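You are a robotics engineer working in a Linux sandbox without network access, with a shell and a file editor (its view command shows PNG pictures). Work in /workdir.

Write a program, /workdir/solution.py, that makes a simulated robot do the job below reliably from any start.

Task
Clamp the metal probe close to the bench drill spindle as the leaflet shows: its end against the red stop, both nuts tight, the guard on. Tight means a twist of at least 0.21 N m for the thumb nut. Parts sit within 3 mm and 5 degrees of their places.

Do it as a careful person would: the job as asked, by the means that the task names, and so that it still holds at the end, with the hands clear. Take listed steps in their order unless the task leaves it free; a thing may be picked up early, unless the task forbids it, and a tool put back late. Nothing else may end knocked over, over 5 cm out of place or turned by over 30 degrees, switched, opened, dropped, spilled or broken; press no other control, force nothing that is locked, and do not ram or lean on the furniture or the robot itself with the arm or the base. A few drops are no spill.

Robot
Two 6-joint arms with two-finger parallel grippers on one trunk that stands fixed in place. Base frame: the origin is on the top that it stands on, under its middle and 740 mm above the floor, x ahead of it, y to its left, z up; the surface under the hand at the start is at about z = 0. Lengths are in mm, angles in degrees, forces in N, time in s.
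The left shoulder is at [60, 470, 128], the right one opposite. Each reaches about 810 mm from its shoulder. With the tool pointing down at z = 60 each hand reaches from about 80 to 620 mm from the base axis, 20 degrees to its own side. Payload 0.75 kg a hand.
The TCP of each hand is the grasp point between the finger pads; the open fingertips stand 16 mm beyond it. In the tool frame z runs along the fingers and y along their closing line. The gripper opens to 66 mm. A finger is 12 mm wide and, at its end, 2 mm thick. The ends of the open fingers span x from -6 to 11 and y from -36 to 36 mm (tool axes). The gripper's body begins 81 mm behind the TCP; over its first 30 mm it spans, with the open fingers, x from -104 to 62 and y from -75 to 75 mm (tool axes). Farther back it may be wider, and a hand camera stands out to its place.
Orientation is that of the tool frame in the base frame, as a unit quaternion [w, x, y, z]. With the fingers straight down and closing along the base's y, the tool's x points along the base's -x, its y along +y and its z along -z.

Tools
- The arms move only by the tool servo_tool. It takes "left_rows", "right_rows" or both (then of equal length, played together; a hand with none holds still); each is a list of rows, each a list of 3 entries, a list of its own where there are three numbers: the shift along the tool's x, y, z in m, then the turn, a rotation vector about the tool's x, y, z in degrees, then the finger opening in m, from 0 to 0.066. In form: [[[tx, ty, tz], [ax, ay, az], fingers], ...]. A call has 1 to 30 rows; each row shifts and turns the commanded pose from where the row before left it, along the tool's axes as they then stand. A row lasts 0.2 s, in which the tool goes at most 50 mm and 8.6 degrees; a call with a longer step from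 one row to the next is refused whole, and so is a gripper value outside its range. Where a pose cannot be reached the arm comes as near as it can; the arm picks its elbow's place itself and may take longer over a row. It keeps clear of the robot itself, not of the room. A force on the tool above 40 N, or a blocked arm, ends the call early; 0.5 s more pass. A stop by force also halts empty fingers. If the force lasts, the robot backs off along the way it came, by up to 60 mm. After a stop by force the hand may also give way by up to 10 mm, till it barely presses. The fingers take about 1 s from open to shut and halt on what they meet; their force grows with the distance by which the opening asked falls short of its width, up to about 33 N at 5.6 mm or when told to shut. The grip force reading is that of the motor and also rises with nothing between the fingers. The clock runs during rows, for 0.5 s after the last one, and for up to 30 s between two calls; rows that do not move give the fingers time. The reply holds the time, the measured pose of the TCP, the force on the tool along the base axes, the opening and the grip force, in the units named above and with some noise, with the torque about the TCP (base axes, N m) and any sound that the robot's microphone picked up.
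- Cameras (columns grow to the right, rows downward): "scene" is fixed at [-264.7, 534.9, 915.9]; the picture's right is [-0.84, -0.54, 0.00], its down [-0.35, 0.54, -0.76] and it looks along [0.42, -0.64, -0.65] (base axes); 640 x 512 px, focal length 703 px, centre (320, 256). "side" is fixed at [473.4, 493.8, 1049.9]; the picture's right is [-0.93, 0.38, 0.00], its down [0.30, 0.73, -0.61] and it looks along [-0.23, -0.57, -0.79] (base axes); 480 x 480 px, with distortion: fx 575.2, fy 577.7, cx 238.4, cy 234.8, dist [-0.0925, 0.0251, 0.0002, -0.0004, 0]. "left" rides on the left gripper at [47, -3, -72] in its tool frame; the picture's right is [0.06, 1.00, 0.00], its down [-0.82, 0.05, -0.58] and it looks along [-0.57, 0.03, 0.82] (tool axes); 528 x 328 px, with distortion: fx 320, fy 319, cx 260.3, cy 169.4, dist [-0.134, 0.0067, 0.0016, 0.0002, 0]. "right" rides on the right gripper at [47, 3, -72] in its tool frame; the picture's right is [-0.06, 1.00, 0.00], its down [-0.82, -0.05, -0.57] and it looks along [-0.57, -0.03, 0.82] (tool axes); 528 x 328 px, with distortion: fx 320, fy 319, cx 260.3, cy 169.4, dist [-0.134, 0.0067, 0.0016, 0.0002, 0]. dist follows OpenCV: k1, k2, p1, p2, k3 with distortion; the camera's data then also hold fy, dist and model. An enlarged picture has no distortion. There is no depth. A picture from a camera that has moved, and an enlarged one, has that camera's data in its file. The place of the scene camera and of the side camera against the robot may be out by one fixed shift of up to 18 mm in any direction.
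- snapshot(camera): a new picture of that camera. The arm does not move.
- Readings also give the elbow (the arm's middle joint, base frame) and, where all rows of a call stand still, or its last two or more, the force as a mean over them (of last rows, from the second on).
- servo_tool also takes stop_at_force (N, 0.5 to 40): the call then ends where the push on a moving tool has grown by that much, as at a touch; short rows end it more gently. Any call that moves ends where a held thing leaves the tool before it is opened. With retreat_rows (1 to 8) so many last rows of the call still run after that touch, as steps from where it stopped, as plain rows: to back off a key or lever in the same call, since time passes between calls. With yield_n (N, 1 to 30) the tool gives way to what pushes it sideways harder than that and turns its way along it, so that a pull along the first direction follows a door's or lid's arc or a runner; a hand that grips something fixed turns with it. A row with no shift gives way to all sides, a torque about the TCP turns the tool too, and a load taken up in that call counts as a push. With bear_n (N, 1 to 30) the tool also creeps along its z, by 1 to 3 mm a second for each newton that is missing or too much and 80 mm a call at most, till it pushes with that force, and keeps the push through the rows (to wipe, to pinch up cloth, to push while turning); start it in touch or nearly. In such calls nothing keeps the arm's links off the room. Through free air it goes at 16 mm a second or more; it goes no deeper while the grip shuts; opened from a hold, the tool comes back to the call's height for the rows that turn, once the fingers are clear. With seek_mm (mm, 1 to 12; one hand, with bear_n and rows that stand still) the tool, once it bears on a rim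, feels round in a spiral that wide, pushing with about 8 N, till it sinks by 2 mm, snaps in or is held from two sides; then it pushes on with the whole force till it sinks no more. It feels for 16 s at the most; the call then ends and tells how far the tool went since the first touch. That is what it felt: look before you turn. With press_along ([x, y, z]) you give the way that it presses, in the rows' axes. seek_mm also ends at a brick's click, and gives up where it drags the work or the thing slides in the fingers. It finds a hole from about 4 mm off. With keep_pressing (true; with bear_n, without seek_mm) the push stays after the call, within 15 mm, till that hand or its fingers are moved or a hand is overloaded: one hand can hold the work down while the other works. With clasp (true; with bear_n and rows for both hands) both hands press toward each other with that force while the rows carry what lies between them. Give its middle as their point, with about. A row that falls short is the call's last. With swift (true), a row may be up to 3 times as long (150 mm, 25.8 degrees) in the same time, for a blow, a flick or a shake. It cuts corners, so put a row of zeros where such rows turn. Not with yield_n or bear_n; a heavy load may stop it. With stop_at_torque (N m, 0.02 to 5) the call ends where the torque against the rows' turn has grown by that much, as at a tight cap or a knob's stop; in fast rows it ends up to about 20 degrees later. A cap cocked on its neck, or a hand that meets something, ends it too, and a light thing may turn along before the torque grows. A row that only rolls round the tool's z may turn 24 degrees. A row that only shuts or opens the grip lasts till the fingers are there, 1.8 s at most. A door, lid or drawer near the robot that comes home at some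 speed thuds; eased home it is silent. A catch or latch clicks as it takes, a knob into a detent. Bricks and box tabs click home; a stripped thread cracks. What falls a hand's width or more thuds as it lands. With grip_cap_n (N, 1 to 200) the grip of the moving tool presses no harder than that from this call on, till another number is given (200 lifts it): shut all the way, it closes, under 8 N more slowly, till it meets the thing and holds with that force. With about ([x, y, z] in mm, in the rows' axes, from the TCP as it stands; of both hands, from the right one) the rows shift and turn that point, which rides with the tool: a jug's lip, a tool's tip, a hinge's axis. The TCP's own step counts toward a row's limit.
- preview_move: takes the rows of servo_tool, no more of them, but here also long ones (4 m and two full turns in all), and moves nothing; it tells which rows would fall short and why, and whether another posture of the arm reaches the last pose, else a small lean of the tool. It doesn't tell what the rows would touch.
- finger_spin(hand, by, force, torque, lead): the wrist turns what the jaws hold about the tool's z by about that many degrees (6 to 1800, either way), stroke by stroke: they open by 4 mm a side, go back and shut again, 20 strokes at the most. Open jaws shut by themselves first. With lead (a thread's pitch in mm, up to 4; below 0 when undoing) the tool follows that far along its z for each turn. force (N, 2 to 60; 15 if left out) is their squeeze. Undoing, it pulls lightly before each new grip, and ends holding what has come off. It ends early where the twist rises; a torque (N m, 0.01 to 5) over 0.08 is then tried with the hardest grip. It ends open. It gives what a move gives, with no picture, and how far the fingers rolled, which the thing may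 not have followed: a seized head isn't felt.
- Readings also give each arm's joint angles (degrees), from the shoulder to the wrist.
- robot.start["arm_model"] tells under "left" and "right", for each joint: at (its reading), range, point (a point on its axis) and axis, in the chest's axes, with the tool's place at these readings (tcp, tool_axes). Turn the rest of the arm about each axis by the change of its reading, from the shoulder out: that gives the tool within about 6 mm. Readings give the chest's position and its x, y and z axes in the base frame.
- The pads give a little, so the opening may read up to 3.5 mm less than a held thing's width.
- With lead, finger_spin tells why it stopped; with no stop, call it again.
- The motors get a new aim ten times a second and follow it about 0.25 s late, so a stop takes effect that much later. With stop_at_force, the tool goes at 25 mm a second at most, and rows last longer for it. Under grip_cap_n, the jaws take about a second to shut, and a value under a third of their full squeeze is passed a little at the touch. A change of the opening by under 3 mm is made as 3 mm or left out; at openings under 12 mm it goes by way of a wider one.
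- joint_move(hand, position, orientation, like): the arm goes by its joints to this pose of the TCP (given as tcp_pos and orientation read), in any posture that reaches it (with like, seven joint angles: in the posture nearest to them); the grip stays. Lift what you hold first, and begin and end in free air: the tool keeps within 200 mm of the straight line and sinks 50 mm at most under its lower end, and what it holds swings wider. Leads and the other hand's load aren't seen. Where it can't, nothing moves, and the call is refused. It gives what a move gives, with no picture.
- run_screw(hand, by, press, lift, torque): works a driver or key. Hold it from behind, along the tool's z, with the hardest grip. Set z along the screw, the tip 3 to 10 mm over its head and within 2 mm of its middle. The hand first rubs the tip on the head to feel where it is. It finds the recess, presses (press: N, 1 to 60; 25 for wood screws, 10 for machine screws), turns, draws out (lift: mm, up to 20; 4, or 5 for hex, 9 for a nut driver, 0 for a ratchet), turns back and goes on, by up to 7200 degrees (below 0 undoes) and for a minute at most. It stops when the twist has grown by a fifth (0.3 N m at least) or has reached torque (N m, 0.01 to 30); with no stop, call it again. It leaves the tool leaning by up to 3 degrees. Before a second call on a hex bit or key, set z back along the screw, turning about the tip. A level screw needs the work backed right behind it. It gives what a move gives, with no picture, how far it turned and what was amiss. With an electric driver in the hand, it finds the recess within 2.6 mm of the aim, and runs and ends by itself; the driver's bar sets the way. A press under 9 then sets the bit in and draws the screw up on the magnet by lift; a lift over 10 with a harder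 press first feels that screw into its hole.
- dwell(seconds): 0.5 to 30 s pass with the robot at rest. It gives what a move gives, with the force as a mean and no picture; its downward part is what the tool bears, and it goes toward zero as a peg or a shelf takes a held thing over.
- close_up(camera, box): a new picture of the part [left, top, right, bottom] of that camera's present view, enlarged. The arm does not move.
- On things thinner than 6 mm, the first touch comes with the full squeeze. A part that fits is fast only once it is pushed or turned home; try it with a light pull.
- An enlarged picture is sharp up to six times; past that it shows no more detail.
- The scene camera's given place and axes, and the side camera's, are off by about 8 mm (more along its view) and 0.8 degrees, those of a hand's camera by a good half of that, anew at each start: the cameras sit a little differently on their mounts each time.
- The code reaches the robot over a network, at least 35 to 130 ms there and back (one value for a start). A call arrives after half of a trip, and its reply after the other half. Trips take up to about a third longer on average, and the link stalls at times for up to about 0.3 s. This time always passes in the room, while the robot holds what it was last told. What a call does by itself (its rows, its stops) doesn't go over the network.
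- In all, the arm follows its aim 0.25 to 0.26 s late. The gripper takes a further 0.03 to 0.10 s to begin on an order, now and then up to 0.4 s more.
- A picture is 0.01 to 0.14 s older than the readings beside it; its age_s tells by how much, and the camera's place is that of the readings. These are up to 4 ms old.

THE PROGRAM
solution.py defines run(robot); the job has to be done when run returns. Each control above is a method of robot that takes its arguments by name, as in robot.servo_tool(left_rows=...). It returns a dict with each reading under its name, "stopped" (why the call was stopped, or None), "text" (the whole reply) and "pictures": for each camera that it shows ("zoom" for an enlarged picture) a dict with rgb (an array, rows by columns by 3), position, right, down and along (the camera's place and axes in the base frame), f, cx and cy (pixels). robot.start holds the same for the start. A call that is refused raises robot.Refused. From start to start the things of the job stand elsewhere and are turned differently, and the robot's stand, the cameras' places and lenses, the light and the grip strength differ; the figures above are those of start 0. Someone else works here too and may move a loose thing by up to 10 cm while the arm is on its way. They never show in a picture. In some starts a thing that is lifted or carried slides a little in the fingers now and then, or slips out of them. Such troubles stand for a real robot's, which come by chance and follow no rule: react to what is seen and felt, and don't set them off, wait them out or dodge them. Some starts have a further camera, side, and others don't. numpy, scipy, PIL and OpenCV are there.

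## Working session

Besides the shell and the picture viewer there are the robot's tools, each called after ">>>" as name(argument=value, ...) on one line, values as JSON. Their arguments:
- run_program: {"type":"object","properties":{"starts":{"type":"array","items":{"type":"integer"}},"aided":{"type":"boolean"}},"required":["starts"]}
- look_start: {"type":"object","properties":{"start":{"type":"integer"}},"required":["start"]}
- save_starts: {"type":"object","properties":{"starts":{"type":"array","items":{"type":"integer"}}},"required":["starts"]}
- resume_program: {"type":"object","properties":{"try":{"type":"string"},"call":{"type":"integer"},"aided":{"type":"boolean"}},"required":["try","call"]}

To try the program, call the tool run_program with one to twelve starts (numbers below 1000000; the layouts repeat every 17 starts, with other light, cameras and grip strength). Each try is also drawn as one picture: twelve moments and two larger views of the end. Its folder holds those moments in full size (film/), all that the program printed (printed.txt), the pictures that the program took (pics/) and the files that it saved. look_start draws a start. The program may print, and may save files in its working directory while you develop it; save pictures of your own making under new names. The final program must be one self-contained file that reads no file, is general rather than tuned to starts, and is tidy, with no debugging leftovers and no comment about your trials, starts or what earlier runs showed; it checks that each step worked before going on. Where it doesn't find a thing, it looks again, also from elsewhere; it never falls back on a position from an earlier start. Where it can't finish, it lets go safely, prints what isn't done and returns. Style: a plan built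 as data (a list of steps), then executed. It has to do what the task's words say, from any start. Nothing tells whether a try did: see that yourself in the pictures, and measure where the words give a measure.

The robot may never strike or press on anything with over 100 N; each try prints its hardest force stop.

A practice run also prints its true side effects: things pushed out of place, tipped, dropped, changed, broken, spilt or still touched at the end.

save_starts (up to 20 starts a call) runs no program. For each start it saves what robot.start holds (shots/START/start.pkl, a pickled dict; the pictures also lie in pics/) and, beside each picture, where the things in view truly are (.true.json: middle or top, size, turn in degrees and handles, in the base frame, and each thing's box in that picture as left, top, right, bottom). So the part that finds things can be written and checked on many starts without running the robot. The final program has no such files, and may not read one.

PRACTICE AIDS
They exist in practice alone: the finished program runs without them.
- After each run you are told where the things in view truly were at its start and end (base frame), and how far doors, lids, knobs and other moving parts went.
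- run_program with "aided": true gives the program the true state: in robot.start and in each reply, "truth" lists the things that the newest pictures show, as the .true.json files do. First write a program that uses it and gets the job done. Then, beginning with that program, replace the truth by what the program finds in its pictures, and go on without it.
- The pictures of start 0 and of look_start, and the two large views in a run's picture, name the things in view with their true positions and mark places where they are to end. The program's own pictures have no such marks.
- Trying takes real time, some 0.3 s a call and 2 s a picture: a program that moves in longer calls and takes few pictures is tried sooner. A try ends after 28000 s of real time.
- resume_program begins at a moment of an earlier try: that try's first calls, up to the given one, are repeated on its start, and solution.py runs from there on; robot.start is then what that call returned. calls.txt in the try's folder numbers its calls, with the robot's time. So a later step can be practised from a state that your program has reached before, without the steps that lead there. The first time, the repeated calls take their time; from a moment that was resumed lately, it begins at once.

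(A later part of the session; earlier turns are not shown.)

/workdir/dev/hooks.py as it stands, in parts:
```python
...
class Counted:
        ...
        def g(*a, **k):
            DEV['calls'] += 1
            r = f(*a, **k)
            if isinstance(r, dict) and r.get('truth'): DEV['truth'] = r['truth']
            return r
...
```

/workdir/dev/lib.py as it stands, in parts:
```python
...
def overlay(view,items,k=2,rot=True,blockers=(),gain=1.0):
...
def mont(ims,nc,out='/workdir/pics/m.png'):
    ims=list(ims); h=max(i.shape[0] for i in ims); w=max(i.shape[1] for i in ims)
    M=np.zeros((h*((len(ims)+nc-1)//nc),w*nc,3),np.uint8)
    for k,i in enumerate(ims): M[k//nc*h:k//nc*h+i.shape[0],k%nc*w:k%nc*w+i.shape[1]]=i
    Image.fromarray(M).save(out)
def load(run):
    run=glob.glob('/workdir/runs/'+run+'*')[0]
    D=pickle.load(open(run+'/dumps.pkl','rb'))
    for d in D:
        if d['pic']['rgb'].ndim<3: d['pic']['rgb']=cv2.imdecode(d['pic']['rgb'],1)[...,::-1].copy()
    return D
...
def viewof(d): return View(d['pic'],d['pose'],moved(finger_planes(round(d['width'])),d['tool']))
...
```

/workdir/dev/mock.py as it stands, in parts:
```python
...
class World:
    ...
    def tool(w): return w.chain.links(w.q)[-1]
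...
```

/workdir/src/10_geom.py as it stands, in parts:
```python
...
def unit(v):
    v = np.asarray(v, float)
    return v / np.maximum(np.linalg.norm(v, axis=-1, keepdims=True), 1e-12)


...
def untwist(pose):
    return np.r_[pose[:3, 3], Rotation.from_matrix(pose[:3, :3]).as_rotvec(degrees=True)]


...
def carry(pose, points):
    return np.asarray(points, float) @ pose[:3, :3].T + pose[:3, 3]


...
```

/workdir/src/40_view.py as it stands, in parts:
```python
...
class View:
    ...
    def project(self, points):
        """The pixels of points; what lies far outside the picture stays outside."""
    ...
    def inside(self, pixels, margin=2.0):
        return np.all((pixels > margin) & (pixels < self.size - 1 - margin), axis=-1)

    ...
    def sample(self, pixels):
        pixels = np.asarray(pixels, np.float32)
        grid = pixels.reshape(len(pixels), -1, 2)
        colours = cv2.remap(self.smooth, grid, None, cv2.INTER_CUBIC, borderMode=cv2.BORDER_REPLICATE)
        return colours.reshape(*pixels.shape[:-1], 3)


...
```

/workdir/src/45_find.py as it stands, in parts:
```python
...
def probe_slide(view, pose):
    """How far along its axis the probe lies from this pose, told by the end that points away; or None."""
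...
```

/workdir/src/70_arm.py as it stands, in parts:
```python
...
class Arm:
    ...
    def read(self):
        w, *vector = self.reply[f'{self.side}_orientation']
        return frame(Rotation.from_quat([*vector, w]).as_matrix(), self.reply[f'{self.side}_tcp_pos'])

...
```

View /workdir/pics/m.png

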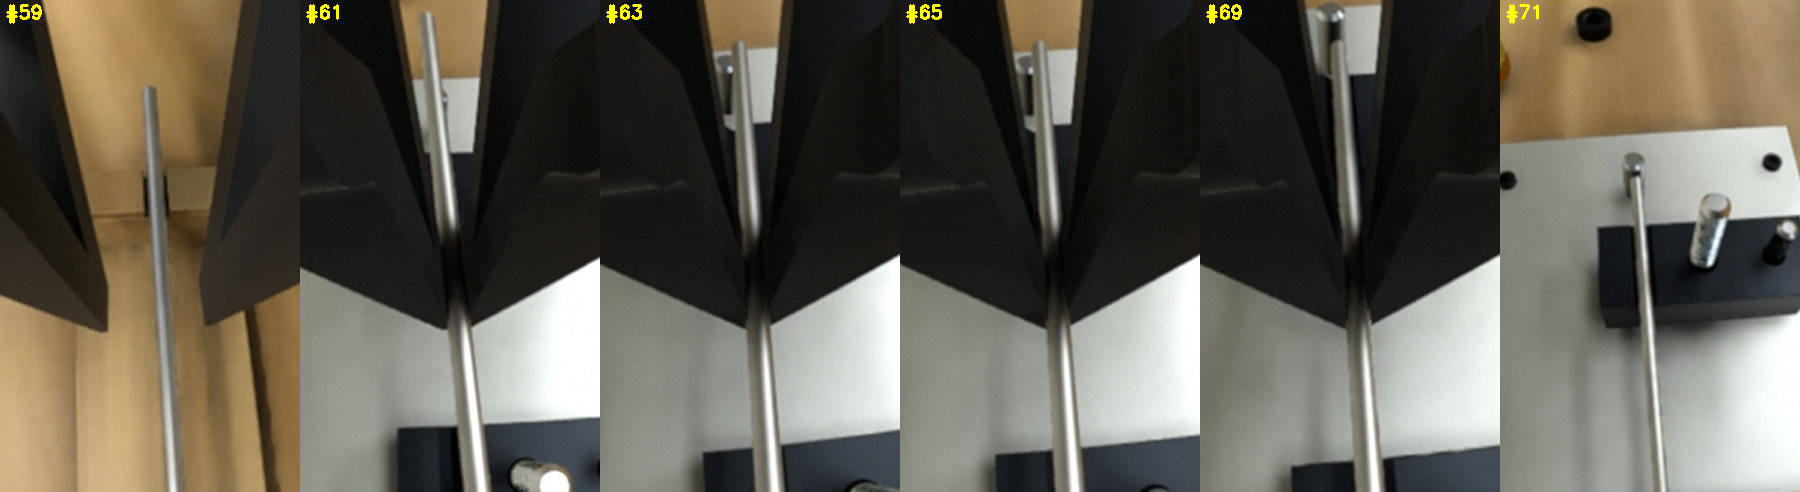

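```bash
cd /workdir && cat > dev/r2.py <<'EOF'
exec(open('/workdir/dev/lib.py').read())
def widths(v,tool,inh):
    # apparent half angle width of the rod at stations along it, as distance from the camera
    pose=tool@inh; out=[]
    s=np.sign(pose[:3,2]@v.pose[:3,1])
    for z in (60,45,30,-30,-40):
        W=[]
        for dz in np.arange(-4,4.1,1):
            c=carry(pose,(0,0,s*(z+dz))); ac=unit(np.cross(pose[:3,2],c-v.eye)); o=np.arange(-4,4,.05)
            px=v.project(c+o[:,None]*ac)
            if not v.inside(px).all(): continue
            W.append(v.sample(px[None])[0].mean(1))
        if not W: out.append(None); continue
        p=np.mean(W,0); g=np.abs(ndimage.gaussian_filter1d(p,3,order=1)); pk=[k for k in range(1,len(g)-1) if g[k]>g[k-1] and g[k]>=g[k+1] and g[k]>.2*g.max()]
        out.append([round(float(o[k]),2) for k in pk])
    return out
for run,ids in (('013_start13',(61,62,63,64,65,67,69)),('013_start12',(50,52,54))):
    D=load(run); ref=D[ids[0]]['in_hand']
    for i in ids:
        d=D[i]; v=viewof(d); print(run,i,d['width'],probe_slide(v,d['tool']@ref),widths(v,d['tool'],ref))
    print(untwist(ref))
D=load('013_start13'); ims=[]
for i in (61,63):
    v=viewof(D[i]); ims.append(overlay(v,[],k=4,gain=2.2)[500:1312,900:1300].copy())
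mont(ims,2)
EOF
python3 dev/r2.py
```

```text
013_start13 61 2.7 6.799999999999869 [[-1.0, -0.0, 1.35], [-0.6, 0.8, 3.5], [-0.85, 0.35, 1.95, 3.05], None, None]
013_start13 62 2.7 6.599999999999866 [[-0.9, 0.1, 1.45], [-0.6, 0.85, 3.55], [-0.85, 0.4, 2.1, 3.2], None, None]
013_start13 63 1.1 -4.8000000000000895 [[-1.4, -0.1, 1.5, 2.8], [-1.65, -0.1, 2.35], [-1.45, -0.1, 1.2, 2.2], None, None]
013_start13 64 1.1 -4.8000000000000895 [[-1.35, -0.05, 1.45, 2.9], [-1.65, -0.0, 2.4], [-1.4, -0.05, 1.2, 2.25], None, None]
013_start13 65 0.9 -4.8000000000000895 [[-2.4, -1.4, -0.1, 1.35, 2.45], [-1.65, -0.1, 2.4], [-1.45, -0.1, 1.15, 2.2], None, None]
013_start13 67 0.9 -4.8000000000000895 [[-2.35, -1.35, -0.1, 2.45], [-1.65, -0.1, 2.35], [-1.4, -0.1, 1.2, 2.2], None, None]
013_start13 69 0.9 9.799999999999855 [[-3.3, -1.85, -0.0, 2.3], [-1.65, -0.05, 2.35], [-1.4, -0.1, 1.15, 2.15], None, None]
[ 17.13  -0.37  19.29 -76.88 -76.16  64.17]
013_start12 50 2.8 0.5999999999998913 [[-3.25, -0.8, 0.45, 2.75], [-0.8, 0.35, 2.7], [-0.75, 0.3, 1.8, 2.7], None, None]
013_start12 52 2.8 0.399999999999892 [[-3.65, -0.8, 0.45, 2.7], [-0.8, 0.4, 2.7], [-0.75, 0.35, 1.8, 2.7], None, None]
013_start12 54 2.8 0.7999999999998906 [[-3.15, -0.95, 0.35, 2.5], [-0.9, 0.3, 2.45], [-0.8, 0.25, 2.6], None, None]
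[ 16.85  -0.69   9.13 -76.44 -76.81  64.01]
```

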